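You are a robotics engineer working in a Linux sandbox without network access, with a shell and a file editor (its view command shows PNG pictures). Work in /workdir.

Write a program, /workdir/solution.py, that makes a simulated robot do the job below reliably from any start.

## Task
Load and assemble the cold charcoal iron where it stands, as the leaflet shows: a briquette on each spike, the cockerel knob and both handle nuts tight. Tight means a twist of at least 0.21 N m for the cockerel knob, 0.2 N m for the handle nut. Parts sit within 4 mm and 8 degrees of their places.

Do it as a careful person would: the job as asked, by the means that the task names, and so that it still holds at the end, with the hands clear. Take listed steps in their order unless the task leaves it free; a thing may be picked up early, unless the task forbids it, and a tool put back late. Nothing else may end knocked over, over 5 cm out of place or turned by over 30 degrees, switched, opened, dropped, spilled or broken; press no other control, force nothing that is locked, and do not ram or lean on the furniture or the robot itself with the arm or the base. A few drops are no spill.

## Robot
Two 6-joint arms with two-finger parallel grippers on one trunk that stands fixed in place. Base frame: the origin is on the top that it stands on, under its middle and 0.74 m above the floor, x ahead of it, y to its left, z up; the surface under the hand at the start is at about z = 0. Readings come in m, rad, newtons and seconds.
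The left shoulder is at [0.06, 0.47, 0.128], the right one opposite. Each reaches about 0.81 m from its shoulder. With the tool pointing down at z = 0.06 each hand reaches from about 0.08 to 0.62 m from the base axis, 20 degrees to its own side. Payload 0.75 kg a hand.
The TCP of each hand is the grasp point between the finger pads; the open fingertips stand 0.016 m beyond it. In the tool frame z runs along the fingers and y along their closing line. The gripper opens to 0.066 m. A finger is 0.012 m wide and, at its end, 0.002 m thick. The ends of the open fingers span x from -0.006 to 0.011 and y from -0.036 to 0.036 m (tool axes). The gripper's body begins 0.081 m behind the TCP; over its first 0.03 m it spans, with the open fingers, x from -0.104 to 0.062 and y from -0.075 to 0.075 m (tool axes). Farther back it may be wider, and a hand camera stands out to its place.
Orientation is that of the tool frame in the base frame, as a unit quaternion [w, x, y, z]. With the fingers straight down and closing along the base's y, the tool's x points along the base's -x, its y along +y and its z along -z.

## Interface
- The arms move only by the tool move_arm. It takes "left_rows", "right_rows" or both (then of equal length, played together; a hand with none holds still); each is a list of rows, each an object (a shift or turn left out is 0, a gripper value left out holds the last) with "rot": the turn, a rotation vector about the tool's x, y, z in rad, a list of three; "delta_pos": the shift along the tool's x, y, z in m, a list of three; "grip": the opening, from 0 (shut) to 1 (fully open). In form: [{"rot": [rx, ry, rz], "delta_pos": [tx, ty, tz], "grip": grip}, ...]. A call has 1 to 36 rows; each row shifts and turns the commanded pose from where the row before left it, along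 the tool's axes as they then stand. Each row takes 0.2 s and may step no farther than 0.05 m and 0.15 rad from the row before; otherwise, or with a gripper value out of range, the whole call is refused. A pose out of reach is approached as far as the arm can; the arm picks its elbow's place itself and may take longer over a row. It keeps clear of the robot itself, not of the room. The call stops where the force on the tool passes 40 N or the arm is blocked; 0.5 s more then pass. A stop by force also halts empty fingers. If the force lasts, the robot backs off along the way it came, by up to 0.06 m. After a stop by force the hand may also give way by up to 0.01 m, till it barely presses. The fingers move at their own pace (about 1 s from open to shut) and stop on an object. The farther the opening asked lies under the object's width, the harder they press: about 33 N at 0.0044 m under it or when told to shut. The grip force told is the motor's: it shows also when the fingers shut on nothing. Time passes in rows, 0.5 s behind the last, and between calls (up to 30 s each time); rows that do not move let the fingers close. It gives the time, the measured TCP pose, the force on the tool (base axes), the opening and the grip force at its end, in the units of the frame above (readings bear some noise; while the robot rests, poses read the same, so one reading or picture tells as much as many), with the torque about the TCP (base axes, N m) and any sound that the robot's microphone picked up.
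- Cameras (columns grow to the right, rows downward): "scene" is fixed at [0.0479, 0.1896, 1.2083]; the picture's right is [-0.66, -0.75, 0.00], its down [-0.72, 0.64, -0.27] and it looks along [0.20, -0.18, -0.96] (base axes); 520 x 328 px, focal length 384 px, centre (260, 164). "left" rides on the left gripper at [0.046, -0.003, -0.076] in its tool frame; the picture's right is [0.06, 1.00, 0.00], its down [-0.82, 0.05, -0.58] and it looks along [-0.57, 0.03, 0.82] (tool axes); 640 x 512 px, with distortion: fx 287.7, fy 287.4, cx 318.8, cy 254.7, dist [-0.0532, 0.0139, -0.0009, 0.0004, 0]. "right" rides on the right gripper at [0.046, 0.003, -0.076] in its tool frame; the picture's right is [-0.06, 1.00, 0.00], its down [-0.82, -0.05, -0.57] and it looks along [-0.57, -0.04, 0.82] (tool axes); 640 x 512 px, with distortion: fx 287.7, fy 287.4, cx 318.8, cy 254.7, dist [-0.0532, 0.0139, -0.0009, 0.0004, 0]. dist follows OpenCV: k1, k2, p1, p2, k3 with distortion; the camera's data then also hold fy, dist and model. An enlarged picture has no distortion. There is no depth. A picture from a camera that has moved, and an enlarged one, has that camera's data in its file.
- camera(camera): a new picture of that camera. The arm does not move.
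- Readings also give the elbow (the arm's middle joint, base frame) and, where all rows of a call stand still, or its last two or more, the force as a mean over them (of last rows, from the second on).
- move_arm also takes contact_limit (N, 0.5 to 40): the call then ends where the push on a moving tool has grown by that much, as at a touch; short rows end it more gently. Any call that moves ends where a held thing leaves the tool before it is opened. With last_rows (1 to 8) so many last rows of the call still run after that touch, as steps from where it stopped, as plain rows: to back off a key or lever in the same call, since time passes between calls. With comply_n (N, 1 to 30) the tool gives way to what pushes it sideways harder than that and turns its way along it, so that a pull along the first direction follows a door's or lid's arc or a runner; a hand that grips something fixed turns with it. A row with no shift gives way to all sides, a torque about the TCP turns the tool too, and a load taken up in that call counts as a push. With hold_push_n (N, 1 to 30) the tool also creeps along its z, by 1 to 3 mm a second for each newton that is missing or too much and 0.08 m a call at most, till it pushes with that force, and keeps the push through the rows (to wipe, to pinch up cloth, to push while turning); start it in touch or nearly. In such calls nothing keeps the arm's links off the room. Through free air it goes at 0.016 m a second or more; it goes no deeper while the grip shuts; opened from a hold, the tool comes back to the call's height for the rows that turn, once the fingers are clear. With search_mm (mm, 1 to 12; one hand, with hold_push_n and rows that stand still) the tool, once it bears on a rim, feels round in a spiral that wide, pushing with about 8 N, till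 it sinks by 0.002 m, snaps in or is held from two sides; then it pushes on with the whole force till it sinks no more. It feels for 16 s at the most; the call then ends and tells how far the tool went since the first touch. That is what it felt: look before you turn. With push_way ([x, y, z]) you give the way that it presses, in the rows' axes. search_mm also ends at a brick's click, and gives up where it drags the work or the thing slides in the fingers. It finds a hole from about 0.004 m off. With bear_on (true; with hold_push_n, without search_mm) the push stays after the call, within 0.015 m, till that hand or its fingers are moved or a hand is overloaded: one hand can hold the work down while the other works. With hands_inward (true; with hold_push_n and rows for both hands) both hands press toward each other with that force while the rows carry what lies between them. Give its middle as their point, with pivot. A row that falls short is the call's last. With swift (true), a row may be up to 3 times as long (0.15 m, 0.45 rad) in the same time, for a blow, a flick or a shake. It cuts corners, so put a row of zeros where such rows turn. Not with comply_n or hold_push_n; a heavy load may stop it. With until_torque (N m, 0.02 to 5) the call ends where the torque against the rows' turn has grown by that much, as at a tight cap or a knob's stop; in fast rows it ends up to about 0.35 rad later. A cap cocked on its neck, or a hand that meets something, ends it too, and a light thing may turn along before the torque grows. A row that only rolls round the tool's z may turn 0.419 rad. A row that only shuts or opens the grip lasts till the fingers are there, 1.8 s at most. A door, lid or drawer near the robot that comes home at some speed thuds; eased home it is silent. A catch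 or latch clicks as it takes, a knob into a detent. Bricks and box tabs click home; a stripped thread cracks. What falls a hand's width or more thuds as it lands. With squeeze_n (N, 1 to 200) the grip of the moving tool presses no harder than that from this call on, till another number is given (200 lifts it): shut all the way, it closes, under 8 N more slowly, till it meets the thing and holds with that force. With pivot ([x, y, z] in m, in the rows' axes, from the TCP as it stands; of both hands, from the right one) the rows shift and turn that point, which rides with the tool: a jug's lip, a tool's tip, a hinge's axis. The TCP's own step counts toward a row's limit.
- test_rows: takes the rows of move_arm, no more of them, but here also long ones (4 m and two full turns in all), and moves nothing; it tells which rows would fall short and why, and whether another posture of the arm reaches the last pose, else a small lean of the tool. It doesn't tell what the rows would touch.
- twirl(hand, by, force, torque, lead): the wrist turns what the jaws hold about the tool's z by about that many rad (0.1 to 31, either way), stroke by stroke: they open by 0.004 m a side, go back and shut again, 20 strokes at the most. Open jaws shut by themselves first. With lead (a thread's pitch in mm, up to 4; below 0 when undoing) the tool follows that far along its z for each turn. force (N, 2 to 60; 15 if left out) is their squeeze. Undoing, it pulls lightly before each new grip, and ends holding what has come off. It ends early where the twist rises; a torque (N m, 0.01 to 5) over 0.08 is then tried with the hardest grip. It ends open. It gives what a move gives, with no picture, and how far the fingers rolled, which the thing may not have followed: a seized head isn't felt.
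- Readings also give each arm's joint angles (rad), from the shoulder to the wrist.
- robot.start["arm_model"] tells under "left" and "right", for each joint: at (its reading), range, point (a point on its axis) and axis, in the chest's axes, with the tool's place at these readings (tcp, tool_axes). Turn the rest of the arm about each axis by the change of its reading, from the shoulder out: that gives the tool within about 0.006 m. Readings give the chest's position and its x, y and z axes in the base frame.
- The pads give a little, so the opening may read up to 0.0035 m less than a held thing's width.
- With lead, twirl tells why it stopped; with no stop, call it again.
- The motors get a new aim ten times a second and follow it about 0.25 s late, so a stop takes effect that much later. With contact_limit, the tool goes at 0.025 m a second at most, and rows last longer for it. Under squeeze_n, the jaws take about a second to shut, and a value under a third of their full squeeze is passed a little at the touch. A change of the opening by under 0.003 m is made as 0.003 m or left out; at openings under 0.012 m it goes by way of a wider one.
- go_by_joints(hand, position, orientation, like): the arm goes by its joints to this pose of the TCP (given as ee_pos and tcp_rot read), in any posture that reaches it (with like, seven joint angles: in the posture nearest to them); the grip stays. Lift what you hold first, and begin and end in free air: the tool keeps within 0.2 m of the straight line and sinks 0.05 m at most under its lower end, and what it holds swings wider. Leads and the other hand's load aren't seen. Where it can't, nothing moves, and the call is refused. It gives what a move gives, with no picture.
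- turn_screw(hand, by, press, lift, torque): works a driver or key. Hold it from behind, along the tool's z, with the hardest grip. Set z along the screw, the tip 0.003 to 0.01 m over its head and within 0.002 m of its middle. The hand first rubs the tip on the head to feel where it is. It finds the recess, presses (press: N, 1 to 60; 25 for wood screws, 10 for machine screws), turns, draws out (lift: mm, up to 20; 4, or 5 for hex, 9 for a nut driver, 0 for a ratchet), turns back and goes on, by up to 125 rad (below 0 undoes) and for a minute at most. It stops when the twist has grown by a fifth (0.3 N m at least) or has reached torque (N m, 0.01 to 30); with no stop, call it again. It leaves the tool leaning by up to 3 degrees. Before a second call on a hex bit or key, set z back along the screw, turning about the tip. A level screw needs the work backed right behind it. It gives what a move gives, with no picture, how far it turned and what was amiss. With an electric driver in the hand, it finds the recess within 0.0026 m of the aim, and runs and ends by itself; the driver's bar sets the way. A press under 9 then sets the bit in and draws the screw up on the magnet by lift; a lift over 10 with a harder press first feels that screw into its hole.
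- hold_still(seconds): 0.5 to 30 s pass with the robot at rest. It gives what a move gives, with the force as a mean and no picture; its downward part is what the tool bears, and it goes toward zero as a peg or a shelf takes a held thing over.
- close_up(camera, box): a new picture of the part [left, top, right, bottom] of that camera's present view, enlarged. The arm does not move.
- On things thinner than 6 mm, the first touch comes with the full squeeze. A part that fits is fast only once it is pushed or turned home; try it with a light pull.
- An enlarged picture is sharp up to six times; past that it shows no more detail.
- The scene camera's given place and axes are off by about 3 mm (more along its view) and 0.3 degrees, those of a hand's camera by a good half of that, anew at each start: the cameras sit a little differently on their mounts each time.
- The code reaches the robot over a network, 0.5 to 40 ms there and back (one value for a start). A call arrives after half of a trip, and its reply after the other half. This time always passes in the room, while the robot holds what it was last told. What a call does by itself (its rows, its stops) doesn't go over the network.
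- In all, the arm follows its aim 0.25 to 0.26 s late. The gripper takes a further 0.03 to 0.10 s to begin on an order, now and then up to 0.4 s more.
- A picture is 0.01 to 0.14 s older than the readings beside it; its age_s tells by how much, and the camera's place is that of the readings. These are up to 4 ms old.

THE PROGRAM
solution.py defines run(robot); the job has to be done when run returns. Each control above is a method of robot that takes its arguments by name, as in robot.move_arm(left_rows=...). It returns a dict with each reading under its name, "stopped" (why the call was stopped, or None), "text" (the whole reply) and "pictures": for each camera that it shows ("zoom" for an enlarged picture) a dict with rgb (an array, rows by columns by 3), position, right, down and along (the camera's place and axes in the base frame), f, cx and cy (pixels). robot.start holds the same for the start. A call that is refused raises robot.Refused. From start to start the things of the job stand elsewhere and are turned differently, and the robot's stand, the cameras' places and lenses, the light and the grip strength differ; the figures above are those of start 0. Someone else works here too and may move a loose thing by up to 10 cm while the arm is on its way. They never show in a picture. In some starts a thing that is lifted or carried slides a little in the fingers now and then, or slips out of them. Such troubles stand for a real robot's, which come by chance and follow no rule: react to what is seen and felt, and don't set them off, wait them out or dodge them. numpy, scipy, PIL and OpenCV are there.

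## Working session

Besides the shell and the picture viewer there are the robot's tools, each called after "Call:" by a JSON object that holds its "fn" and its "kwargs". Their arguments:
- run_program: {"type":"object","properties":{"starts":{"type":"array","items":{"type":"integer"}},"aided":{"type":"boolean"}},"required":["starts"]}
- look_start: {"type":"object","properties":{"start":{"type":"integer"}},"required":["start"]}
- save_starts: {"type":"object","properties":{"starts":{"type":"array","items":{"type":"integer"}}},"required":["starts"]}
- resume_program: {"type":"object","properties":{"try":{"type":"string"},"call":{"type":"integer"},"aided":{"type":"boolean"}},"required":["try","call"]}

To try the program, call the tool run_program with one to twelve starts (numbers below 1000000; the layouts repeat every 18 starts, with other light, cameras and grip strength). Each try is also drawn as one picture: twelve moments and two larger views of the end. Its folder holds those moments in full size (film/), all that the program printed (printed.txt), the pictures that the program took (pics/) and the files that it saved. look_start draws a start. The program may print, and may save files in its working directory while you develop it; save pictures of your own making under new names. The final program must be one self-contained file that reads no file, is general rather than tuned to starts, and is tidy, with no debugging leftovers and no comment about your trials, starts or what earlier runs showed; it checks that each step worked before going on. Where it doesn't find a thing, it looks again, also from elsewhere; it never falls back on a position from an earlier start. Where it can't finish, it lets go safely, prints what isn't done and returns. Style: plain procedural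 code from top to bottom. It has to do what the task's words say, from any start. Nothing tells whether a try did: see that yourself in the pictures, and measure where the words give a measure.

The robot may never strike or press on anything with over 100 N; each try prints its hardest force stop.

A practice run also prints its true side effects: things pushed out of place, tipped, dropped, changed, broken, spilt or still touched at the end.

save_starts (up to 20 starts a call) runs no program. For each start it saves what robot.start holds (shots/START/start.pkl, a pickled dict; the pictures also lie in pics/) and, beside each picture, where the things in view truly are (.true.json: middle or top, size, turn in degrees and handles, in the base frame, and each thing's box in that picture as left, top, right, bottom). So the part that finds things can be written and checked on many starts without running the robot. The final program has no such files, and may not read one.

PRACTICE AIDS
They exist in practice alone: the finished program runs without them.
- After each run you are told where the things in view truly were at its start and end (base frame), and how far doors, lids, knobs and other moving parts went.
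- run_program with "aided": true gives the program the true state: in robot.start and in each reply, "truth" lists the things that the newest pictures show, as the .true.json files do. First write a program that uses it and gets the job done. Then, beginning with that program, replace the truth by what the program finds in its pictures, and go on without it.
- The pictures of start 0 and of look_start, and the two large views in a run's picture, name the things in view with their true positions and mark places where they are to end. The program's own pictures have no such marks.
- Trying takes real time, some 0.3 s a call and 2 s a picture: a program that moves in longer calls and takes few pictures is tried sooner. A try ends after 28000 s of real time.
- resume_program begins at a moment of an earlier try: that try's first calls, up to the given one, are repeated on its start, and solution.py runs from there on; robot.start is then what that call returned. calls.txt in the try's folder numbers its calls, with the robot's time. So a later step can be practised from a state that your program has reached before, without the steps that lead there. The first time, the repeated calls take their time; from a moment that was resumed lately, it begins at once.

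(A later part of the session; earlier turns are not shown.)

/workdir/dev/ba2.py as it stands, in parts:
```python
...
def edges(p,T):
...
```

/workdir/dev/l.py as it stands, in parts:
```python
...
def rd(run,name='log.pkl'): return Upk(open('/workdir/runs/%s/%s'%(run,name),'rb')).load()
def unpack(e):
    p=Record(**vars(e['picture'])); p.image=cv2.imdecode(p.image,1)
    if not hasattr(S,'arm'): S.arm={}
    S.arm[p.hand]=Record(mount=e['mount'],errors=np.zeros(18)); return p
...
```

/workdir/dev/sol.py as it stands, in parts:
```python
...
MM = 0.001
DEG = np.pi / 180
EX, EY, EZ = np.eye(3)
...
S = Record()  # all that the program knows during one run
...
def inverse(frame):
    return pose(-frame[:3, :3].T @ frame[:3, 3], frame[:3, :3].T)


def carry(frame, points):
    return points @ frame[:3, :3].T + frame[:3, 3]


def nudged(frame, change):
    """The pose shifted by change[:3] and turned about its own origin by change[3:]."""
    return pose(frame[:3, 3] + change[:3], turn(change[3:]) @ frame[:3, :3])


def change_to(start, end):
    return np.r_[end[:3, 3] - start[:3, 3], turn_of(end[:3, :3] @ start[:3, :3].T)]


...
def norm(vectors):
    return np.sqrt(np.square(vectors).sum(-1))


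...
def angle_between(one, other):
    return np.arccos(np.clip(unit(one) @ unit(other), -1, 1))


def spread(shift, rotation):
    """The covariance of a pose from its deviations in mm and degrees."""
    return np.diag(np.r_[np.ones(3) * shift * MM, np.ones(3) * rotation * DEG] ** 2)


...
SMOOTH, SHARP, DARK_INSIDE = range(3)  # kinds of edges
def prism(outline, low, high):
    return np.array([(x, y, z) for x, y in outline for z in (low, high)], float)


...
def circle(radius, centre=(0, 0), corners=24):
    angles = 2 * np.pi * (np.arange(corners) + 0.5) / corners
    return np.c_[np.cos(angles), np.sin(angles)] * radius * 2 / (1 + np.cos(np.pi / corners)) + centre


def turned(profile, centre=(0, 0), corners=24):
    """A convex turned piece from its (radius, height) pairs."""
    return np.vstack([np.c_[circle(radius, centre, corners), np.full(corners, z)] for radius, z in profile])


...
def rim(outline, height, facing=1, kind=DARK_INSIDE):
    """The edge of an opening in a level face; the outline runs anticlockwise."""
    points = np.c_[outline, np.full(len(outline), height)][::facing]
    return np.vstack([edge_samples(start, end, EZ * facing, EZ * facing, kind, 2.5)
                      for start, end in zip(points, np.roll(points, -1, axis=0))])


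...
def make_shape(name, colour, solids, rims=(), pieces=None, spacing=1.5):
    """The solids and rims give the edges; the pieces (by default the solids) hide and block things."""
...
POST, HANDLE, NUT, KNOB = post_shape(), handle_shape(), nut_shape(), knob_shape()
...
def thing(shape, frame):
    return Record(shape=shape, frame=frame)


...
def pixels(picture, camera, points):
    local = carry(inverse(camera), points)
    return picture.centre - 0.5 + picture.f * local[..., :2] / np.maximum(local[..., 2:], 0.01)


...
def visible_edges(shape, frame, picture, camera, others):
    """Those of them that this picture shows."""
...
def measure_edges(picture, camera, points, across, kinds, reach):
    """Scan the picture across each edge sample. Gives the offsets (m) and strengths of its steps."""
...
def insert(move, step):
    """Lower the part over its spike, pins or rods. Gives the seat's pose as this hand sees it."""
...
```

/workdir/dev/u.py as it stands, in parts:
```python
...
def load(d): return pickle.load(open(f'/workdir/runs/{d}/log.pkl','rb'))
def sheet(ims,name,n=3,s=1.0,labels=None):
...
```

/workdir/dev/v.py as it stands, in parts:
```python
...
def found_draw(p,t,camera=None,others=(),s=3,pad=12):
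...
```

```bash
cd /workdir && cat src/80_handle.py src/90_main.py dev/xlib.py dev/x5.py dev/l.py dev/v.py
```

```text
# ---------------------------------------------------------------- handling the parts

SQUEEZE = {"briquette": 18}  # N; all else gets the full squeeze
PAD = np.array([0, 0, 10 * MM])


def in_view(*left_out):
    """The things that may hide another."""
    return obstacles(S.board, *left_out)


def differ(shape, one, other):
    """How far apart two poses of a part are: in place, and in turn where that can be told."""
    if shape in (POST, NUT, KNOB):
        return norm(one[:3, 3] - other[:3, 3]), angle_between(one[:3, 2], other[:3, 2])
    return norm(one[:3, 3] - other[:3, 3]), norm(change_to(one, other)[3:])


def inspect(hand, part):
    """Measure a part's pose from where the hand is. Tells whether the part is still there."""
    picture = look(hand, carry(part.frame, part.shape.corners))
    views, others = [(picture, camera_of(picture))], in_view(part)
    seen = fit(part.shape, part.frame, views, spread((4, 4, 2), 6), others, 4 * MM)
    if seen.support < 0.85:
        seen = search([part], picture, views[0][1], 12 * MM, others)[0]
        seen = fit(part.shape, seen.frame, views, spread((3, 3, 3), 10), others)
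    upright = pose(seen.frame[:3, 3], at_ease(seen))
    if differ(part.shape, seen.frame, upright)[1] < 4 * DEG and is_level(seen.frame[:3, 3], part.shape.radius):
        level = fit(part.shape, upright, views, spread(2, (0.1, 0.1, 4)), others, 2 * MM)
        seen = level if level.support > seen.support - 0.03 else seen
    NOTE("inspect", part, seen, part.frame, picture)
    if seen.support > 0.8:
        part.frame = seen.frame
    return seen.support > 0.8


def check_load(hand, width):
    """Measure how the hand holds its part, which may have slid."""
    arm, load = S.arm[hand], S.arm[hand].load
    if not -7 * MM < arm.width - width < 4 * MM:
        raise Trouble("the " + load.shape.name + " is not in the fingers")
    tool = tool_now(hand)
    picture = look(hand, carry(tool @ load.frame, load.shape.corners))
    views = [(picture, camera_on(hand, ORIGIN))]
    others = [thing(other.shape, inverse(tool) @ other.frame) for other in in_view(load.part)]
    doubt = spread((2.5, 0.7, 2.5), (1, 4, 3))
    seen = fit(load.shape, load.frame, views, doubt, others)
    if seen.support < 0.85:
        guesses = [shifted(pose(PAD) @ spin(axis, angle * DEG) @ pose(-PAD) @ load.frame, np.array([x, 0, z]) * MM)
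                   for axis, angle in ((EY, 0), (EY, 12), (EY, -12), (EY, 25), (EY, -25), (EZ, 8), (EZ, -8))
                   for x, z in ((0, 0), (0, 6), (5, 0), (-5, 0))]
        seen = max([seen] + [fit(load.shape, guess, views, 2 * doubt, others, 4 * MM) for guess in guesses], key=merit)
    NOTE("load", load, seen, load.frame, picture)
    if seen.support < 0.7:
        raise Trouble("the " + load.shape.name + " sits oddly in the fingers")
    load.frame = seen.frame


def carefully(reply):
    if reply["stopped"]:
        raise Trouble("the arm was stopped: " + str(reply["stopped"]))


def rise(hand, height, **options):
    """Go straight up, as far as the arm reaches."""
    start = tool_now(hand)
    path = line(hand, start, shifted(start, EZ * height), 0.012)
    reached = [joints for joints in path if joints[2] > JOINT_LOW[2]]
    if len(reached) < len(path):
        reached += sweep(hand, (reached or [S.arm[hand].joints])[-1], raised(hand, S.arm[hand].joints, start[2, 3] + height))
    return follow(hand, reached, **options)


def take(move):
    """Look at the part from close by, grip it and lift it clear. Gives False if it lies otherwise than planned."""
    hand, part, arm = move.hand, move.part, S.arm[move.hand]
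    use(hand)
    travel(hand, shifted(move.tool, EZ * HOVER), move.opening)
    planned = part.frame
    if not inspect(hand, part):
        search_for(part, hand)
        return False
    shift, twist = differ(part.shape, planned, part.frame)
    tool = part.frame @ inverse(move.held)
    if shift > 6 * MM or twist > 6 * DEG or strain(hand, tool, 0) == np.inf:
        return False
    settle(hand, shifted(tool, EZ * 25 * MM), PAD, tolerance=1 * MM, rise=20 * MM, tries=2)
    carefully(move_straight(hand, tool, 0.008))
    miss = settle(hand, tool, PAD, tolerance=0.6 * MM, rise=1.2 * MM, tries=4)
    if norm(miss) > 4 * MM:
        raise Trouble("the fingers do not get to the " + part.shape.name)
    set_grip(hand, 0, squeeze_n=SQUEEZE.get(part.shape.name, 200))
    off = change_to(move.held, inverse(tool_now(hand)) @ part.frame)
    arm.load = Record(shape=part.shape, frame=shifted(move.held, off[:3] * [1, 0, 1]), part=part)
    NOTE("grip", part, miss, off, arm.width)
    height = 25 * MM
    while height < 0.12 and gap([thing(part.shape, shifted(part.frame, EZ * height))], in_view(part), 6 * MM) < 2 * MM:
        height += 10 * MM
    carefully(rise(hand, height + 10 * MM))
    check_load(hand, move.grip.width)
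    return True


def let_go(hand, width, height=HOVER):
    arm = S.arm[hand]
    set_grip(hand, min(width, FULL_OPENING))
    arm.load = None
    rise(hand, height)


def replanned(move):
    """The move, adapted to how the part is truly held."""
    held = S.arm[move.hand].load.frame
    shift, twist = differ(move.part.shape, held, move.held)
    if shift > 4 * MM or twist > 4 * DEG:
        other = best_move(move.part, [Record(**{**vars(move), "held": held, "cost": 0.0})], move.goals_of, move.lift)
        if other is None:
            raise Trouble("the " + move.part.shape.name + " has slid too far in the fingers")
        move.goal, move.held = other.goal, held
    return move


def put_down(move):
    """Set the part on the table, for a new grip."""
    hand, part, load = move.hand, move.part, S.arm[move.hand].load
    travel(hand, shifted(replanned(move).goal, EZ * HOVER) @ inverse(move.held))
    check_load(hand, move.grip.width)
    tool = replanned(move).goal @ inverse(move.held)
    tool = resting(part.shape, move.goal[:3, 3], (tool @ load.frame)[:3, :3]).frame @ inverse(load.frame)
    carefully(move_straight(hand, shifted(tool, EZ * 6 * MM)))
    carefully(move_straight(hand, shifted(tool, -EZ * 2 * MM), 0.003, touching=True))
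    frame = tool_now(hand) @ load.frame
    NOTE("down", part, change_to(tool, tool_now(hand)))
    stands = min(angle_between(frame[:3, 2], EZ * way) for way in (1, -1)) < 40 * DEG
    part.frame = resting(part.shape, frame[:3, 3], at_ease(thing(part.shape, frame))).frame
    let_go(hand, move.grip.width + 9 * MM)


def guide_seen(hand, step):
    """How the iron's pose, as this hand sees it from here, differs from the known one."""
    guide = next(item for item in [S.body] + S.parts if item.shape is (BODY if step.guide is GRATE else step.guide))
    load = S.arm[hand].load
    picture = look(hand, carry(guide.frame, guide.shape.corners))
    camera = camera_of(picture)
    others = in_view(guide, load and load.part) + ([thing(load.shape, tool_now(hand) @ load.frame)] if load else [])
    seen = fit(guide.shape, guide.frame, [(picture, camera)], seen_from(camera, guide.frame, 1, 0.3) + spread((1, 1, 0), (0, 0, 0.5)), others)
    NOTE("guide", guide, seen, guide.frame, picture)
    if seen.length > 0.1 and seen.support < 0.7:
        raise Trouble("the iron is not where it was")
    return seen.frame @ inverse(guide.frame)


def seat_of(step):
    """Where a step's part belongs, going by where its guide has come to sit."""
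    for earlier in S.steps:
        if earlier.shape is step.guide:
            return earlier.part.frame @ inverse(earlier.seat) @ step.seat
    return S.body.frame @ step.seat


def insert(move, step):
    """Lower the part over its spike, pins or rods. Gives the seat's pose as this hand sees it."""
    hand, part, load = move.hand, move.part, S.arm[move.hand].load
    travel(hand, shifted(replanned(move).goal, EZ * move.lift) @ inverse(move.held))
    correction = guide_seen(hand, step)
    lever = part.shape.radius * (part.shape.radius > 50 * MM)
    for aside in np.array([(0, 0, 0), (0, 0, 0), (1.5, 0, 0), (-1.5, 0, 0), (0, 1.5, 0), (0, -1.5, 0)]) * MM:
        check_load(hand, move.grip.width)
        seat = correction @ replanned(move).goal
        tip = carry(load.frame, EZ * part.shape.corners[:, 2].min() * np.sign(seat[2, 2]))

        def tool_at(height):
            return shifted(seat, aside + EZ * height) @ inverse(load.frame)

        carefully(move_straight(hand, tool_at(step.depth + 4 * MM), 0.008))
        miss = settle(hand, tool_at(step.depth + 4 * MM), tip, lever, rise=2 * MM)
        entry = max(step.depth - (6 if step.torque else 12) * MM, 0)
        carefully(move_straight(hand, tool_at(entry), 0.003, touching=True))
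        NOTE("entry", part, miss, change_to(tool_at(entry), tool_now(hand)))
        if step.torque:
            return seat
        if tool_now(hand)[2, 3] - tool_at(entry)[2, 3] < 8 * MM:
            carefully(move_straight(hand, tool_at(-1.5 * MM), 0.006, touching=True))
            NOTE("seat", part, change_to(tool_at(0), tool_now(hand)))
            if tool_now(hand)[2, 3] - tool_at(0)[2, 3] < 4 * MM:
                return seat
        carefully(move_straight(hand, tool_at(step.depth + 7 * MM), 0.006))
    raise Trouble("the " + part.shape.name + " does not go in")


def check_seat(hand, part, seat):
    """Look at a part that was let go in its place. Tells whether it sits there."""
    picture = look(hand, carry(seat, part.shape.corners))
    seen = fit(part.shape, seat, [(picture, camera_of(picture))], spread((2, 2, 1), (1.5, 1.5, 3)), in_view(part))
    NOTE("placed", part, seen, seat, picture)
    part.frame = seen.frame
    shift, twist = differ(part.shape, seat, seen.frame)
    return seen.support > 0.7 and shift < 3.5 * MM and twist < 6 * DEG


# ---------------------------------------------------------------- the job

def make_step(shape, place, depth, guide, torque=0.0):
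    """A part's seat in the body's frame, how far above it the part first meets what guides it, and its twist."""
    return Record(shape=shape, seat=pose(np.array(place, float) * MM), depth=depth * MM, guide=guide, torque=torque, part=None)


def make_steps():
    lid_top = RIM_HEIGHT + LID_TOP
    return ([make_step(GRATE, (0.7, 0, FLOOR_HEIGHT), 54, BODY)]
            + [make_step(BRIQUETTE, (x, y, FLOOR_HEIGHT + GRATE_TOP + 21), 19, GRATE) for x, y in SPIKES]
            + [make_step(LID, (0, 0, RIM_HEIGHT), 15, BODY), make_step(KNOB, (*STUD, lid_top + 8), 12, BODY, 0.21)]
            + [make_step(POST, (*rod, lid_top + 27.5), 92, LID) for rod in RODS]
            + [make_step(HANDLE, (0, 0, lid_top + 65), 37, LID)]
            + [make_step(NUT, (*rod, lid_top + 83), 17, LID, 0.2) for rod in RODS])


def do_step(step):
    for _ in range(8):
        move = next_move(step)
        NOTE("move", move)
        if not take(move):
            continue
        if not move.final:
            put_down(move)
            continue
        seat = insert(move, step)
        if step.torque:
            screw_on(move, step, seat)
        else:
            let_go(move.hand, move.grip.width + 7 * MM)
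        if check_seat(move.hand, move.part, seat):
            step.part, move.part.placed = move.part, True
            return
        raise Trouble("not seated")


import pickle, time, os
np.set_printoptions(precision=1, suppress=True, linewidth=200)
LOG=[]; CALLS=[0]; TAG=['']
SHAPES={s.name:s for s in (BODY,GRATE,LID,BRIQUETTE,POST,HANDLE,NUT,KNOB,BOARD,LEAFLET,TRUNK,FINGER,PALM)}
class Pk(pickle.Pickler):
    def persistent_id(self,o):
        if type(o) is Record and SHAPES.get(getattr(o,'name',None)) is o: return o.name
class Upk(pickle.Unpickler):
    def persistent_load(self,n): return SHAPES[n]
def dump():
    with open('log.pkl','wb') as f: Pk(f).dump(LOG)
def DEBUG(*a): pass
def dm(c): return np.r_[c[:3]*1000,c[3:]/DEG]
def say(*a): print('[%d]'%CALLS[0],*a)
def detail(*a):
    with open('detail.txt','a') as f: print('[%d]'%CALLS[0],*a,file=f)
def NOTE(kind,*a):
    if kind in('inspect','load','guide','placed'):
        t,seen,prior,p=a; hand=p.hand
        ok,jp=cv2.imencode('.jpg',p.image,[1,93])
        tool=true_tool(hand,p.joints); ref=inverse(tool) if kind=='load' else ORIGIN
        skip=[getattr(t,'part',t)]; ld=S.arm[hand].load
        oth=[thing(o.shape,ref@o.frame) for o in in_view(*skip,ld and ld.part)]+([thing(ld.shape,tool@ld.frame)] if ld and kind=='guide' else [])
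        LOG.append(dict(tag=kind,call=CALLS[0],picture=Record(**{**vars(p),'image':jp}),camera=ref@camera_of(p),mount=camera_on(hand,ORIGIN),seen=thing(t.shape,seen.frame),prior=prior,support=seen.support,others=oth))
        detail(kind,t.shape.name,dm(change_to(prior,seen.frame)),'sup %.2f len %.0f'%(seen.support,seen.length*1000))
    elif kind=='move':
        m=a[0]; detail('MOVE',m.part.shape.name,m.hand,'pitch',m.grip.pitch,'cost %.1f'%m.cost,(m.part.frame[:3,3]*1000).round(),'tilt %.0f'%(angle_between(m.part.frame[:3,2],EZ)/DEG),'FINAL' if m.final else '-> %s tilt %.0f'%((m.goal[:2,3]*1000).round(),angle_between(m.goal[:3,2],EZ)/DEG))
    else:
        detail(kind,*[dm(x) if getattr(x,'shape',0)==(6,) else x*1000 if isinstance(x,np.ndarray) else round(x*1000,1) if isinstance(x,float) else x.shape.name if isinstance(x,Record) else x for x in a])
class Proxy:
    def __init__(s,r): s._r=r; s.start=r.start; s.Refused=r.Refused
    def __getattr__(s,n):
        def call(*a,**k):
            CALLS[0]+=1; r=getattr(s._r,n)(*a,**k)
            if r.get('stopped'): detail('STOPPED',n,r['stopped'])
            if n=='twirl': detail('twirl',k,r['text'][:r['text'].find('left_ee_pos')][-400:])
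            if r.get('sound'): detail('SOUND',r['sound'])
            return r
        return call
def save(name):
    with open('ck_%s.pkl'%name,'wb') as f: Pk(f).dump((CALLS[0],{k:v for k,v in vars(S).items() if k!='robot'}))
    detail('checkpoint',name)
def resume(robot,path):
    CALLS[0],st=Upk(open(path,'rb')).load()
    for k,v in st.items(): setattr(S,k,v)
    S.robot=Proxy(robot)
_follow=follow
def follow(hand,path,touching=False,**k):
    arm=S.arm[hand]; a=arm.joints.copy(); l=arm.lead.copy(); r=_follow(hand,path,touching,**k)
    LOG.append(dict(tag='follow',call=CALLS[0],hand=hand,start=a,lead=l,path=np.array(path),end=arm.joints.copy(),touching=touching,load=arm.load and arm.load.shape.name,stopped=r['stopped'],force=r[hand+'_wrist_force']))
    return r
def screw_on(move,step,seat):
    hand,part,arm=move.hand,move.part,S.arm[move.hand]
    detail('held',dm(change_to(move.held,arm.load.frame)),'above seat',dm(change_to(seat,tool_now(hand)@arm.load.frame)))
    save('t%d'%CALLS[0])
    for k in range(7):
        z0=tool_now(hand); j0=arm.joints.copy()
        r=S.robot.twirl(hand=hand,by=12.5,force=15,torque=step.torque+0.05,lead=1.0)
        take_reading(hand,r)
        detail('tool moved',dm(change_to(z0,tool_now(hand))),j0[5],arm.joints[5],arm.width,r[hand+'_wrist_force'],r[hand+'_wrist_torque'])
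        part.frame=tool_now(hand)@arm.load.frame
        part.frame=pose(part.frame[:3,3],seat[:3,:3])
        inspect(hand,part)
        detail('above seat',dm(change_to(seat,part.frame)))
        if r['stopped'] or 'twist' in r['text'][:r['text'].find('left_ee_pos')]: break
    let_go(hand,0.04)
def run(robot):
    try:
        resume(robot,'/workdir/runs/013_start0/ck_7.pkl')
        for k,step in list(enumerate(S.steps))[8:]:
            try: do_step(step)
            except Trouble as e:
                if str(e)!='not seated': raise
                p=min(loose(step.shape),key=lambda p:norm(p.frame[:3,3]-seat_of(step)[:3,3])); p.placed=True; step.part=p
            save(k)
    except Trouble as e: say('Trouble',e)
    finally: dump()
"""l.py run [first_call last_call] [kinds]: sheet of the logged fits"""
from v import *
SHAPES={s.name:s for s in (BODY,GRATE,LID,BRIQUETTE,POST,HANDLE,NUT,KNOB,BOARD,LEAFLET,TRUNK,FINGER,PALM)}
class Upk(pickle.Unpickler):
    def persistent_load(self,n): return SHAPES[n]
def rd(run,name='log.pkl'): return Upk(open('/workdir/runs/%s/%s'%(run,name),'rb')).load()
def unpack(e):
    p=Record(**vars(e['picture'])); p.image=cv2.imdecode(p.image,1)
    if not hasattr(S,'arm'): S.arm={}
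    S.arm[p.hand]=Record(mount=e['mount'],errors=np.zeros(18)); return p
if __name__=='__main__':
    L=rd(sys.argv[1]); a,b=int(sys.argv[2]),int(sys.argv[3]); kinds=sys.argv[4].split(',') if len(sys.argv)>4 else ('inspect','load','guide','placed')
    ims=[];labs=[]
    for e in L:
        if e['tag'] in kinds and a<=e['call']<=b:
            p=unpack(e)
            try: im=found_draw(p,e['seen'],e['camera'],e['others'],0.55,2000)
            except Exception as x: im=cv2.resize(p.image,None,fx=.55,fy=.55)
            ims.append(im); labs.append('%d %s %.2f'%(e['call'],e['tag'],e['support']))
    sheet(ims[:16],'tmp/a.png',min(4,len(ims)),1,labs)
import sys; sys.path.insert(0,'/workdir/dev')
import subprocess; subprocess.run('cd /workdir; cat src/*.py > dev/sol.py',shell=True)
from sol import *
import sol, pickle, json, glob, time
from u import load, sheet, plot
np.set_printoptions(precision=2,suppress=True,linewidth=200)
def setup(start):
    S0=pickle.load(open(f'/workdir/shots/{start%18}/start.pkl','rb'))
    S.arm={h:Record(errors=np.zeros(18),mount=inverse(read_pose(S0,h))@camera_pose(S0['pictures'][h]),width=0.066) for h in HANDS}
    return S0
def pic(e):
    if 'picture' in e: return e['picture']
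    S.arm[e['hand']].width=e.get('width',0.066); d=e['pic']
    if 'dist' in d:
        K=np.array([[d['f'],0,d['cx']-.5],[0,d['fy'],d['cy']-.5],[0,0,1]]); K2=K.copy(); K2[1,1]=d['f']
        d=dict(d,rgb=cv2.undistort(d['rgb'],K,np.array(d['dist']),None,K2))
    p=make_picture(e['hand'],d); return p
def draw(p,things,camera=None,s=1,others=(),gamma=1.0,im=None,col=(0,255,0),crop=False):
    camera=camera_of(p) if camera is None else camera
    if im is None: im=cv2.resize((255*(p.image/255.)**gamma).astype(np.uint8),None,fx=s,fy=s,interpolation=cv2.INTER_CUBIC)
    al=[]
    for t in things:
        P,A,Ln,_=visible_edges(t.shape,t.frame,p,camera,[o for o in list(things)+list(others) if o is not t])
        uv=(pixels(p,camera,P)+0.5)*s-0.5; al.append(uv)
        for u,v in uv: cv2.circle(im,(int(round(u*16)),int(round(v*16))),14,col,-1,cv2.LINE_AA,4)
    if crop and len(np.vstack(al)):
        al=np.vstack(al); a=np.maximum(al.min(0)-25,0).astype(int); b=(al.max(0)+25).astype(int); im=im[a[1]:b[1],a[0]:b[0]]
    return im
def show(fr): return '%s %s'%(fr[:3,3]*1000,Rotation.from_matrix(fr[:3,:3]).as_euler('ZYX',degrees=True))
def restore(path):
    L=pickle.load(open(path,'rb'))
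    st=[e for e in L if e['tag']=='state'][-1]['state']
    for k,v in st.items(): setattr(S,k,v)
    canon(st)
    return L
def canon(st):
    sh={s.name:s for s in (BODY,GRATE,LID,BRIQUETTE,POST,HANDLE,NUT,KNOB,BOARD,LEAFLET,TRUNK)}
    for t in list(S.fixtures)+list(S.parts)+list(S.landmarks): t.shape=sh[t.shape.name]
def world(start):
    L=restore('runs/012_start%s/log.pkl'%start)
    st=pickle.load(open('tmp/world%s.pkl'%start,'rb'))
    for k,v in st.items(): setattr(S,k,v)
    canon(st); return L
def found_draw(p,t,camera=None,others=(),s=3,pad=12):
    camera=camera_of(p) if camera is None else camera
    P,A,Ln,K=visible_edges(t.shape,t.frame,p,camera,others)
    off,st,pix=measure_edges(p,camera,P,A,K,0.8*MM)
    f=np.minimum(2*(st*np.exp(-0.5*(off/max(0.24*MM,0.8*pix))**2)).sum(1),1)
    uv=pixels(p,camera,P); a=np.maximum(uv.min(0)-pad,0).astype(int); b=(uv.max(0)+pad).astype(int)
    s=s if s<20 else s/(b-a).max()
    im=cv2.resize(p.image[a[1]:b[1],a[0]:b[0]],None,fx=s,fy=s,interpolation=cv2.INTER_CUBIC)
    for (u,v),q in zip((uv-a+0.5)*s-0.5,f): cv2.circle(im,(int(u*16),int(v*16)),20,(0,255,0) if q>0.6 else (255,0,255),-1,cv2.LINE_AA,4)
    return im
```

```bash
cd /workdir && export OMP_NUM_THREADS=1 OPENBLAS_NUM_THREADS=1 && cat runs/014_start0/detail.txt | tail -40; cat dev/pba.py | head -60; cat dev/u.py | head -40; python - <<'E'
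import sys; sys.path.insert(0,'dev')
from l import *
L=rd('014_start0')
ims=[];labs=[]
for e in L:
    if e['tag'] in ('inspect','load'):
        p=unpack(e); 
        P=pixels(p,e['camera'],carry(e['seen'].frame,KNOB.corners)); a=np.maximum(P.min(0)-25,0).astype(int); b=(P.max(0)+25).astype(int)
        im=p.image[a[1]:b[1],a[0]:b[0]]; s=400/max(im.shape[:2])
        ims.append(cv2.resize(im,None,fx=s,fy=s,interpolation=cv2.INTER_CUBIC)); labs.append('%d %s %.2f'%(e['call'],e['tag'],e['support']))
sheet(ims,'tmp/a.png',4,1,labs)
E
```

```text
[316] MOVE knob right pitch -110 cost 9.6 [ 433. -101.   23.] tilt 110 -> [ 280. -380.] tilt 110
[320] inspect knob [-0.5 -0.2  1.  -0.3 -0.1  0.1] sup 0.90 len 232
[324] grip knob [-0.2 -0.6  0.9] [ 0.4 -0.3 -2.6 -0.1 -0.2 -0.2] 25.1
[326] load knob [-0.2 -0.2  1.3  0.4 -1.  -0.1] sup 0.93 len 176
[328] load knob [ 0.1  0.  -0.2  0.3 -0.  -0.1] sup 0.93 len 175
[330] down knob [-0.3 -2.5 -2.3 -0.2  0.3 -0.3]
[332] MOVE knob right pitch 67 cost 9.0 [ 280. -383.   22.] tilt 110 -> [ 340. -380.] tilt 25
[334] inspect knob [ 0.3  4.   0.7  2.2 17.9 -3.9] sup 0.87 len 237
[334] MOVE knob right pitch 57 cost 7.9 [ 280. -379.   23.] tilt 103 -> [ 300. -320.] tilt 20
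[336] inspect knob [-0.2  0.2  0.1  0.2 -2.9  0.9] sup 0.85 len 243
[343] grip knob [ 0.  -1.1  0.2] [-1.  -0.   0.7 -0.1 -0.5 -0.3] 24.8
[345] load knob [ 0.5 -0.1  1.  -2.1 -2.8  1.4] sup 0.76 len 196
[347] load knob [-0.1  0.1 -0.1 -1.2 -0.6  0.1] sup 0.75 len 199
[349] down knob [ 0.3  0.4 -0.3  0.  -0.1 -0.1]
[351] MOVE knob right pitch 0 cost 3.0 [ 300. -320.   16.] tilt 0 FINAL
[353] inspect knob [ 2.4  1.5  1.4 -0.  -0.  -1.7] sup 0.77 len 228
from v import *
from scipy.spatial import cKDTree
def pba(make,par,frame,P,cam_sd=(0.4,0.15),free=None,reaches=(3,2,1.5,1,0.8,0.6,0.6,0.5),pose_sd=(10,5),verbose=True,per_view_first=True):
    """make(**par)->shape. P: pictures. returns par, frame, cams"""
    par=dict(par); names=free or list(par); p0=np.array([par[n] for n in names],float)
    gid=[]; G=[]
    for p in P:
        k=[i for i,q in enumerate(G) if q.hand==p.hand and np.abs(q.joints-p.joints).max()<0.01]
        if not k: G.append(p); k=[len(G)-1]
        gid.append(k[0])
    tw=np.zeros((len(G),6)); f0=frame
    if per_view_first:
        sh=make(**par)
        for g in range(len(G)):
            V=[(p,camera_of(p)) for p,k in zip(P,gid) if k==g]; r=Record(frame=frame)
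            for re in (0.008,0.003): r=fit(sh,r.frame,V,seen_from(V[0][1],frame,cam_sd[0]*3,cam_sd[1]*3),reach=re)
            tw[g]=change_to(V[0][1],frame@inverse(r.frame)@V[0][1])
    n=len(names)
    for reach in reaches:
        reach*=MM; sh=make(**par); key=lambda e:np.c_[e[:,:3],(e[:,6:9]+e[:,9:12])*0.002]
        D=[]
        for nm in names:
            s2=make(**dict(par,**{nm:par[nm]+0.02})); _,i=cKDTree(key(s2.edges)).query(key(sh.edges)); d=s2.edges[i,:3]-sh.edges[:,:3]
            d-=sh.edges[:,3:6]*(d*sh.edges[:,3:6]).sum(1)[:,None]; d[norm(d)>0.1*MM]=0; D.append(d/0.02)
        D=np.array(D).reshape(n,-1,3); tree=cKDTree(sh.edges[:,:3]); N=n+6+6*len(G); rows=[]
        for p,g in zip(P,gid):
            cam=nudged(camera_of(p),tw[g]); pts,ac,ln,kd=visible_edges(sh,frame,p,cam,())
            if len(pts)<5: continue
            off,st,px=measure_edges(p,cam,pts,ac,kd,reach); idx=tree.query(carry(inverse(frame),pts))[1]
            J=np.zeros((len(pts),N)); J[:,:n]=np.einsum('knj,nj->nk',D[:,idx],ac@frame[:3,:3]); J[:,n:n+6]=np.c_[ac,np.cross(pts-frame[:3,3],ac)]
            J[:,n+6+6*g:n+12+6*g]=-np.c_[ac,np.cross(pts-cam[:3,3],ac)]
            rows.append((J,off,st,np.full(len(pts),px),ln))
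        J,off,st,px,ln=map(np.concatenate,zip(*rows))
        K=linalg.block_diag(np.eye(n)/3**2,np.linalg.inv(spread(*pose_sd)),*[np.linalg.inv(spread(*cam_sd))]*len(G))
        drift=np.r_[np.array([par[k] for k in names])-p0,change_to(f0,frame),tw.ravel()]; x=np.zeros(N)
        for nar in (0.6,0.45,0.35,0.35):
            m=st*np.exp(-0.5*((off-(J@x)[:,None])/np.maximum(nar*reach,0.8*px)[:,None])**2); f=m.sum(1)+1e-9
            w=ln/0.005/((0.05*MM)**2+(0.3*px)**2)*f/(f+0.3); tg=(m*off).sum(1)/f
            H=(J.T*w)@J+K; x=np.linalg.solve(H,(J.T*w)@tg-K@drift)
        for k,d in zip(names,x): par[k]+=d
        frame=nudged(frame,x[n:n+6]); tw+=x[n+6:].reshape(-1,6)
    sd=np.sqrt(np.diag(np.linalg.inv(H)))
    if verbose:
        print(' '.join('%s=%.2f(%.2f)'%(k,par[k],s) for k,s in zip(names,sd))); print(show(frame),'rms %.3f'%(np.sqrt(np.average((tg-J@x)**2,weights=w))*1000),'found %.2f'%np.minimum(2*f,1).mean(),'tweak',np.sqrt((tw**2).mean(0))*1000)
    return par,frame,[nudged(camera_of(p),tw[g]) for p,g in zip(P,gid)]
def outline_(half,x0,tip,tipw,inset,heel,nose,pw=2,n=11):
    al=np.linspace(0,1,400); L=tip-x0; dw=half-tipw
    o=unit(np.c_[pw*dw*al**(pw-1)/L,np.ones(400)]); x,y=(np.c_[x0+L*al,half-dw*al**pw]-inset*o).T
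    xs=np.linspace(x0,nose,n); side=np.c_[np.r_[heel,xs],np.r_[half-inset,np.interp(xs,x,y)]]
    return np.vstack([side*[1,-1],side[::-1]])
def pin_(c,r,lo,hi,ch,cr): return turned([(r,lo),(r,hi-ch),(r-cr,hi)],c,16)
def loadcal():
    setup(0); c=pickle.load(open('/workdir/tmp/cal0.pkl','rb'))
    for h in HANDS: S.arm[h].errors=c[h]
    return c
import pickle, numpy as np, cv2
def load(d): return pickle.load(open(f'/workdir/runs/{d}/log.pkl','rb'))
def sheet(ims,name,n=3,s=1.0,labels=None):
    out=[]
    H=max(i.shape[0] for i in ims); W=max(i.shape[1] for i in ims)
    for k,im in enumerate(ims):
        c=np.zeros((H,W,3),np.uint8); c[:im.shape[0],:im.shape[1]]=im[:,:,::-1]
        c=cv2.resize(c,None,fx=s,fy=s,interpolation=cv2.INTER_AREA if s<1 else cv2.INTER_CUBIC)
        cv2.putText(c,str(labels[k] if labels else k),(3,16),0,0.55,(0,0,255),2)
        out.append(c)
    while len(out)%n: out.append(out[0]*0)
    cv2.imwrite(name,np.vstack([np.hstack(out[i:i+n]) for i in range(0,len(out),n)]))
def proj(p,X):
    d=np.asarray(X)-p['position']; z=d@p['along']
    x=d@p['right']/z; y=d@p['down']/z
    if 'dist' in p:
        k1,k2,p1,p2,k3=p['dist']; r2=x*x+y*y; g=1+k1*r2+k2*r2*r2
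        x,y=x*g+2*p1*x*y+p2*(r2+2*x*x), y*g+p1*(r2+2*y*y)+2*p2*x*y
    return np.stack([p['cx']+p['f']*x,p['cy']+p.get('fy',p['f'])*y],-1)
def ortho(p,c,yaw,z,hx,hy,res=0.00033,grid=True):
    xs=np.arange(-hx,hx,res); ys=np.arange(hy,-hy,-res)
    X,Y=np.meshgrid(xs,ys); a=np.radians(yaw)
    W=np.stack([c[0]+X*np.cos(a)-Y*np.sin(a),c[1]+X*np.sin(a)+Y*np.cos(a),X*0+z],-1)
    uv=proj(p,W).astype(np.float32)-0.5
    im=cv2.remap(p['rgb'],uv[...,0],uv[...,1],cv2.INTER_CUBIC)
    if grid:
        o=im.copy()
        for x in range(-int(hx*100),int(hx*100)+1):
            u=int(round((x/100+hx)/res)); cv2.line(o,(u,0),(u,im.shape[0]),(0,255,255),1)
        for y in range(-int(hy*100),int(hy*100)+1):
            v=int(round((hy-y/100)/res)); cv2.line(o,(0,v),(im.shape[1],v),(0,255,255),1)
        im=cv2.addWeighted(im,0.75,o,0.25,0)
        for x in range(-int(hx*100),int(hx*100)+1,2):
            cv2.putText(im,str(x*10),(int(round((x/100+hx)/res))-10,im.shape[0]-3),0,0.35,(255,0,0),1)
        for y in range(-int(hy*100),int(hy*100)+1,2):
            cv2.putText(im,str(y*10),(0,int(round((hy-y/100)/res))+3),0,0.35,(255,0,0),1)
    return im
def plot(series,w=500,h=220,title='',dots=False):
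    im=np.full((h,w,3),255,np.uint8)
    xs=np.concatenate([s[0] for s in series]); ys=np.concatenate([s[1] for s in series])
```

View /workdir/tmp/a.png

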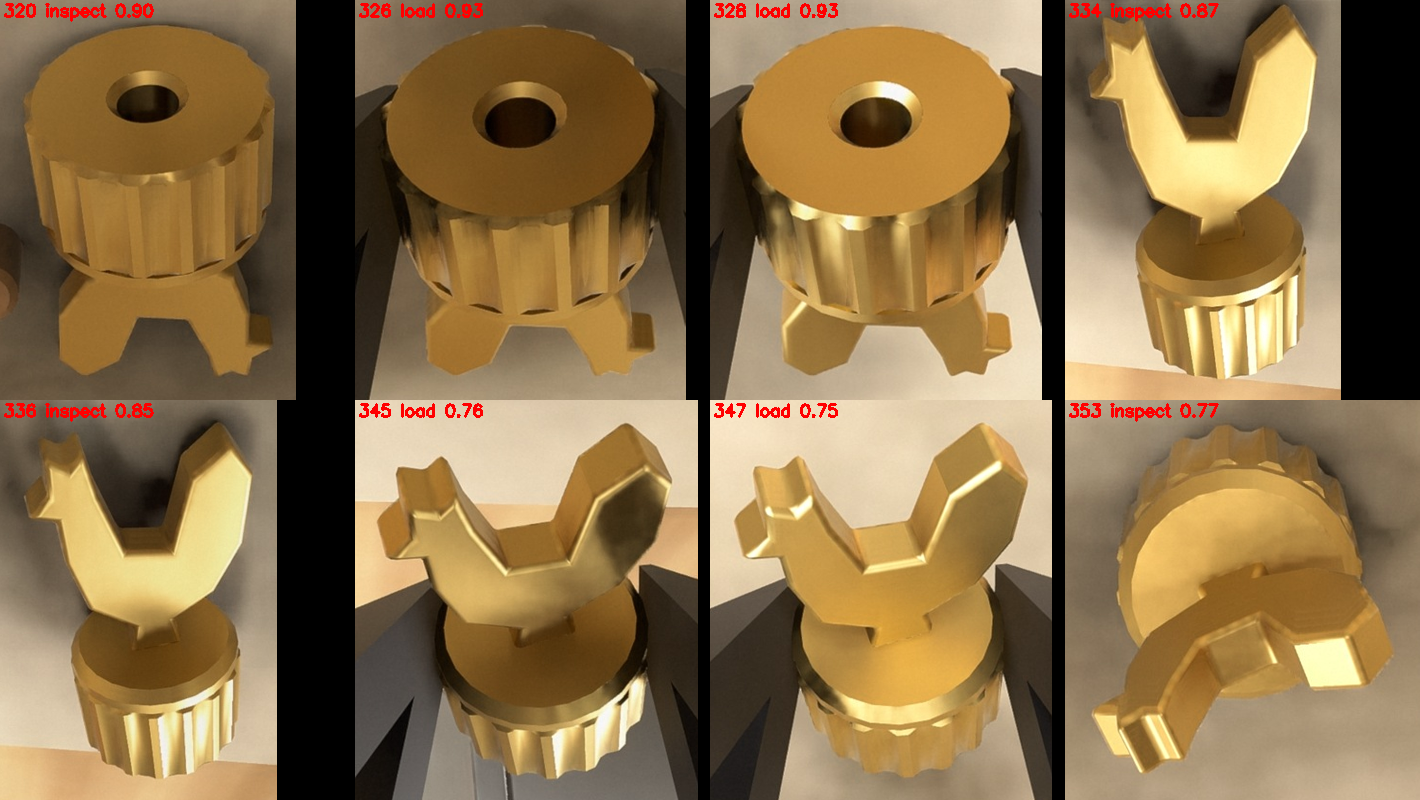

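```bash
cd /workdir && export OMP_NUM_THREADS=1 OPENBLAS_NUM_THREADS=1 && cat > dev/mv.py <<'E'
from l import *
from scipy.spatial import cKDTree
def mv(make,par,E,free=None,reaches=(2,2,1.5,1.2,1,0.8,0.8,0.6,0.6),sd=1.5):
    """shape parameters from logged fits, each with its own pose"""
    par=dict(par); names=free or list(par); n=len(names); p0=np.array([par[k] for k in names],float)
    P=[unpack(e) for e in E]; F=[e['seen'].frame for e in E]; F0=list(F)
    for reach in reaches:
        reach*=MM; sh=make(**par); key=lambda e:np.c_[e[:,:3],(e[:,6:9]+e[:,9:12])*0.002]; D=[]
        for nm in names:
            s2=make(**dict(par,**{nm:par[nm]+0.02})); _,i=cKDTree(key(s2.edges)).query(key(sh.edges)); d=s2.edges[i,:3]-sh.edges[:,:3]
            d-=sh.edges[:,3:6]*(d*sh.edges[:,3:6]).sum(1)[:,None]; d[norm(d)>0.1*MM]=0; D.append(d/0.02)
        D=np.array(D).reshape(n,-1,3); tree=cKDTree(sh.edges[:,:3]); N=n+6*len(E); rows=[]
        for g,(p,e) in enumerate(zip(P,E)):
            S.arm[p.hand].mount=e['mount']
            cam=e['camera']; fr=F[g]; pts,ac,ln,kd=visible_edges(sh,fr,p,cam,e['others'])
            off,st,px=measure_edges(p,cam,pts,ac,kd,reach); idx=tree.query(carry(inverse(fr),pts))[1]
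            J=np.zeros((len(pts),N)); J[:,:n]=np.einsum('knj,nj->nk',D[:,idx],ac@fr[:3,:3]); J[:,n+6*g:n+6+6*g]=np.c_[ac,np.cross(pts-fr[:3,3],ac)]
            rows.append((J,off,st,np.full(len(pts),px),ln,np.full(len(pts),g)))
        J,off,st,px,ln,G=map(np.concatenate,zip(*rows))
        K=linalg.block_diag(np.eye(n)/sd**2,*[np.linalg.inv(spread(3,6))]*len(E))
        drift=np.r_[np.array([par[k] for k in names])-p0,np.concatenate([change_to(a,b) for a,b in zip(F0,F)])]; x=np.zeros(N)
        for nar in (0.6,0.45,0.35,0.35):
            m=st*np.exp(-0.5*((off-(J@x)[:,None])/np.maximum(nar*reach,0.8*px)[:,None])**2); f=m.sum(1)+1e-9
            w=ln/0.005/((0.05*MM)**2+(0.3*px)**2)*f/(f+0.3); tg=(m*off).sum(1)/f
            H=(J.T*w)@J+K; x=np.linalg.solve(H,(J.T*w)@tg-K@drift)
        for k,d in zip(names,x): par[k]+=d
        F=[nudged(fr,x[n+6*g:n+6+6*g]) for g,fr in enumerate(F)]
    s=np.sqrt(np.diag(np.linalg.inv(H)))
    print(' '.join('%s=%.1f(%.1f)'%(k,par[k],q) for k,q in zip(names,s)))
    print('found',[round(float(np.average(np.minimum(2*f,1)[G==g],weights=ln[G==g])),2) for g in range(len(E))])
    sh=make(**par); ims=[]
    for p,e,fr in zip(P,E,F):
        S.arm[p.hand].mount=e['mount']; ims.append(found_draw(p,thing(sh,fr),e['camera'],e['others'],400,25))
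    sheet(ims,'tmp/a.png',4,1)
    for a,b in zip(F0,F): print(np.r_[change_to(a,b)[:3]*1000,change_to(a,b)[3:]/DEG].round(1),'z %.1f tilt %.1f'%(b[2,3]*1000,angle_between(b[:3,2],EZ)/DEG))
    return par
E
cat > dev/t20.py <<'E'
from mv import *
V=dict(a=(3.3,9),b=(3,12.5),c=(9,17),d=(11,24),e=(11,29),f=(14,30),g=(11,32),h=(10.5,35.5),i=(7,35.5),j=(6.3,30),k=(3.3,23.5),l=(-3,23),m=(-6.3,30.5),n=(-11,33),o=(-14,30),p=(-13,22),q=(-9,16.3),r=(-2.5,12.5),s=(-3,9))
par=dict(rb=12,zf=6,rt=12,zt=9.3,ch=1,t=2.5,hole=4.2)
for k,v in V.items(): par[k+'x'],par[k+'z']=v
def make(rb,zf,rt,zt,ch,t,hole,**v):
    base=turned([(rb,-8),(12.9,-7),(12.9,zf)]); top=turned([(rt,zf),(rt,zt-ch),(rt-ch,zt)])
    v['az']=v['sz']=zt
    outs=[[(v[c+'x'],v[c+'z']) for c in w] for w in ('abrs','bcdklpqr','lmnop','deghijk','efg')]
    return make_shape('knob','brass',[base,top]+[prism(o,-t,t)[:,[0,2,1]] for o in outs],[rim(circle(hole),-8,-1,SHARP)])
E=[e for e in rd('014_start0') if e['tag'] in ('inspect','load')]
mv(make,par,E,[k for k in par if k not in('az','sz')])
E
python dev/t20.py
```

```text
rb=13.1(0.0) zf=6.4(0.0) rt=12.7(0.0) zt=7.9(0.0) ch=1.4(0.0) t=2.7(0.0) hole=4.6(0.0) ax=3.9(0.1) bx=2.7(0.1) bz=12.0(0.1) cx=9.0(0.1) cz=16.4(0.1) dx=10.8(0.1) dz=22.2(0.4) ex=11.2(0.1) ez=28.2(0.1) fx=14.1(0.0) fz=28.8(0.1) gx=11.2(0.1) gz=30.7(0.1) hx=11.0(0.1) hz=33.4(0.1) ix=6.9(0.0) iz=33.5(0.1) jx=6.3(1.5) jz=30.0(1.5) kx=3.3(0.0) kz=22.7(0.1) lx=-3.6(0.5) lz=22.8(1.4) mx=-6.1(0.1) mz=29.3(0.1) nx=-11.0(0.1) nz=32.1(0.1) ox=-13.8(0.0) oz=28.3(0.1) px=-12.4(0.1) pz=20.2(0.1) qx=-8.6(0.1) qz=14.7(0.1) rx=-2.3(0.1) rz=11.8(0.1) sx=-3.2(0.1)
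found [0.97, 0.96, 0.96, 0.94, 0.95, 0.93, 0.93, 0.95]
[ 0.8  0.2 -1.9  0.5 -2.7  0.2] z 22.0 tilt 107.2
[-0.9 -0.1  1.4 -0.  -2.  -0.1] z 9.5 tilt 73.0
[-1.  -0.1  1.7 -0.3 -2.2 -0.1] z 9.5 tilt 73.2
[-0.2  0.9  0.  -3.  -5.   1.5] z 23.0 tilt 107.4
[-0.2  0.7 -0.2 -2.9 -2.8  0.5] z 22.9 tilt 107.4
[ 1.1 -0.1 -0.7 -1.3 -0.3  0.7] z 12.1 tilt 119.9
[ 1.3 -0.1 -1.  -0.2 -0.   0.4] z 11.8 tilt 119.5
[ 0.1  0.   1.  -0.  -0.1  0.7] z 18.4 tilt 0.1
```

View /workdir/tmp/a.png

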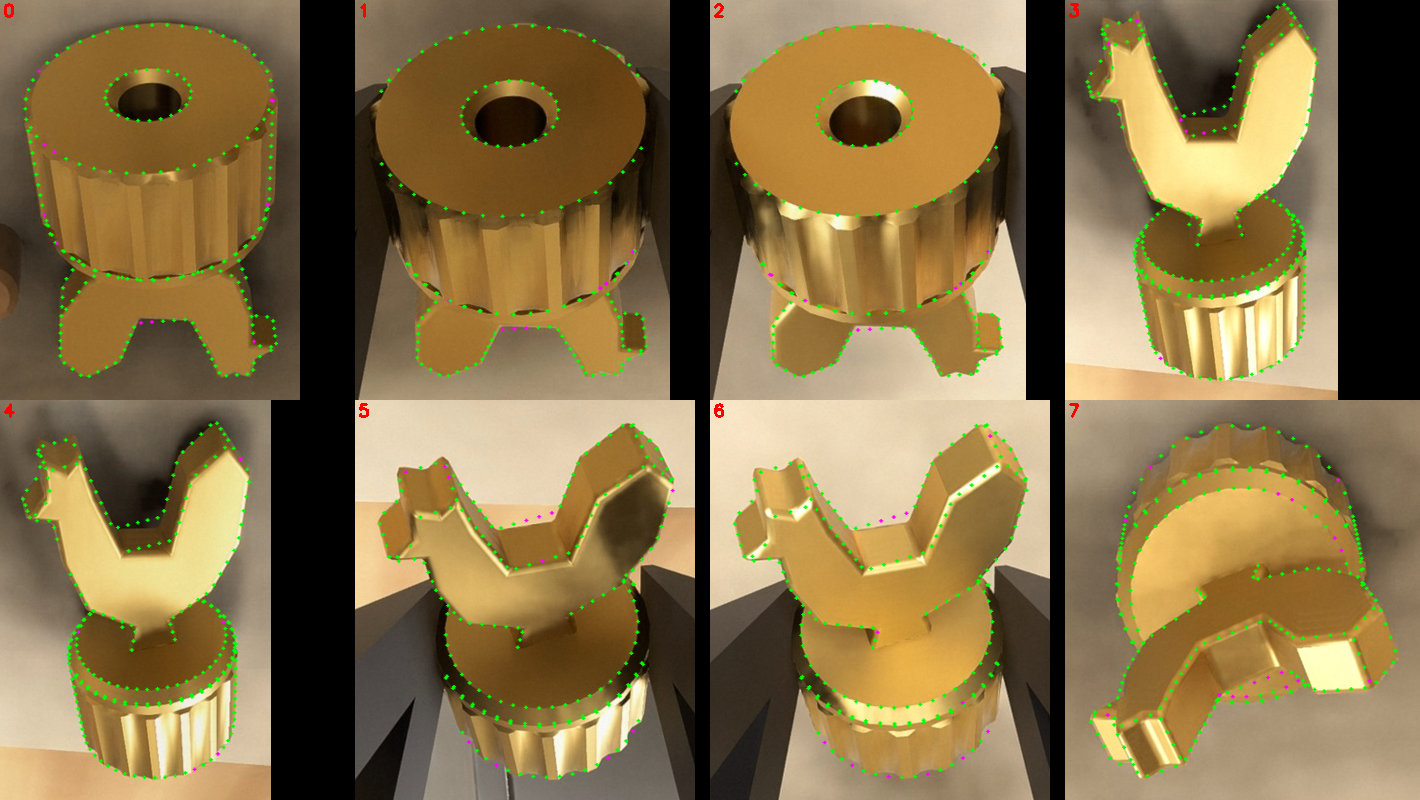

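```bash
cd /workdir && grep -h "grip " runs/013_start0/detail.txt | head -12; python - <<'E'
import json,glob
for s in (0,1,4,6,8):
    f=glob.glob(f'/workdir/shots/{s}/pics/*scene*.true.json')[0]; d=json.load(open(f))
    T=d if isinstance(d,list) else d.get('things',d)
    for t in T:
        if any(k in str(t.get('name')) for k in ('knob','nut')): print(s,{k:v for k,v in t.items() if k!='box'})
E
```

```text
[93] grip grate [-0.9  1.5 -0.5] [-1.7  0.2  0.9  0.1 -0.3 -0.1] 13.5
[122] grip briquette [-0.9 -0.7  0.5] [ 1.5 -0.4  0.2  0.   0.5  0. ] 23.8
[148] grip briquette [-0.5 -0.  -0.1] [ 0.3 -0.1  0.1 -0.3  0.2  0.1] 23.8
[175] grip briquette [ 0.   0.3 -0.1] [ 0.1 -0.1  0.5  0.   0.2  0. ] 23.8
[198] grip briquette [-0.1  0.2  0.5] [ 0.4  0.5 -0.3  0.1  0.2 -0.1] 23.8
[221] grip briquette [0.2 0.1 0.5] [-0.7  0.3 -0.  -0.1 -0.3  0.1] 23.8
[257] grip briquette [-0.2 -0.8 -0.3] [ 0.  -0.6  0.7 -0.1  0.2  0.2] 27.4
[274] grip briquette [-0.8 -1.  -0.4] [ 1.2 -0.2  0.8 -0.3  0.1 -0.1] 23.8
[297] grip lid [0.3 0.3 0.4] [ 0.7  0.1 -0.2 -0.4  0.4 -0.3] 19.5
0 {'name': 'cockerel knob', 'centre': [0.447, -0.095, 0.018], 'size': [0.028, 0.026, 0.044], 'yaw': 104.0, 'tilt': 110, 'foot_top_z': [-0.002, 0.038]}
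0 {'name': 'handle nut', 'centre': [0.435, -0.202, 0.016], 'size': [0.026, 0.026, 0.016], 'yaw': -15.0, 'tilt': 0, 'foot_top_z': [0.008, 0.024]}
0 {'name': 'handle nut', 'centre': [0.382, -0.303, 0.016], 'size': [0.026, 0.026, 0.016], 'yaw': -136.0, 'tilt': 0, 'foot_top_z': [0.008, 0.024]}
1 {'name': 'cockerel knob', 'centre': [0.488, -0.008, 0.018], 'size': [0.028, 0.026, 0.044], 'yaw': -114.0, 'tilt': 110, 'foot_top_z': [-0.002, 0.038]}
1 {'name': 'handle nut', 'centre': [0.467, -0.159, 0.016], 'size': [0.026, 0.026, 0.016], 'yaw': -93.0, 'tilt': 0, 'foot_top_z': [0.008, 0.024]}
1 {'name': 'handle nut', 'centre': [0.475, -0.389, 0.016], 'size': [0.026, 0.026, 0.016], 'yaw': 77.0, 'tilt': 0, 'foot_top_z': [0.008, 0.024]}
4 {'name': 'cockerel knob', 'centre': [0.514, 0.08, 0.015], 'size': [0.028, 0.026, 0.044], 'yaw': 98.0, 'tilt': 125, 'foot_top_z': [-0.009, 0.039]}
4 {'name': 'handle nut', 'centre': [0.44, -0.171, 0.016], 'size': [0.026, 0.026, 0.016], 'yaw': -102.0, 'tilt': 0, 'foot_top_z': [0.008, 0.024]}
4 {'name': 'handle nut', 'centre': [0.318, -0.427, 0.016], 'size': [0.026, 0.026, 0.016], 'yaw': 109.0, 'tilt': 0, 'foot_top_z': [0.008, 0.024]}
6 {'name': 'cockerel knob', 'centre': [0.484, -0.142, 0.018], 'size': [0.028, 0.026, 0.044], 'yaw': -46.0, 'tilt': 110, 'foot_top_z': [-0.002, 0.038]}
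6 {'name': 'handle nut', 'centre': [0.45, 0.013, 0.016], 'size': [0.026, 0.026, 0.016], 'yaw': -20.0, 'tilt': 0, 'foot_top_z': [0.008, 0.024]}
6 {'name': 'handle nut', 'centre': [0.532, -0.324, 0.013], 'size': [0.026, 0.026, 0.016], 'yaw': 90.0, 'tilt': 90, 'foot_top_z': [-0.003, 0.029]}
8 {'name': 'cockerel knob', 'centre': [0.508, -0.031, 0.013], 'size': [0.028, 0.026, 0.044], 'yaw': -75.0, 'tilt': 90, 'foot_top_z': [-0.002, 0.028]}
8 {'name': 'handle nut', 'centre': [0.437, -0.167, 0.016], 'size': [0.026, 0.026, 0.016], 'yaw': -162.0, 'tilt': 0, 'foot_top_z': [0.008, 0.024]}
8 {'name': 'handle nut', 'centre': [0.527, -0.31, 0.013], 'size': [0.026, 0.026, 0.016], 'yaw': -83.0, 'tilt': 90, 'foot_top_z': [-0.003, 0.029]}
```

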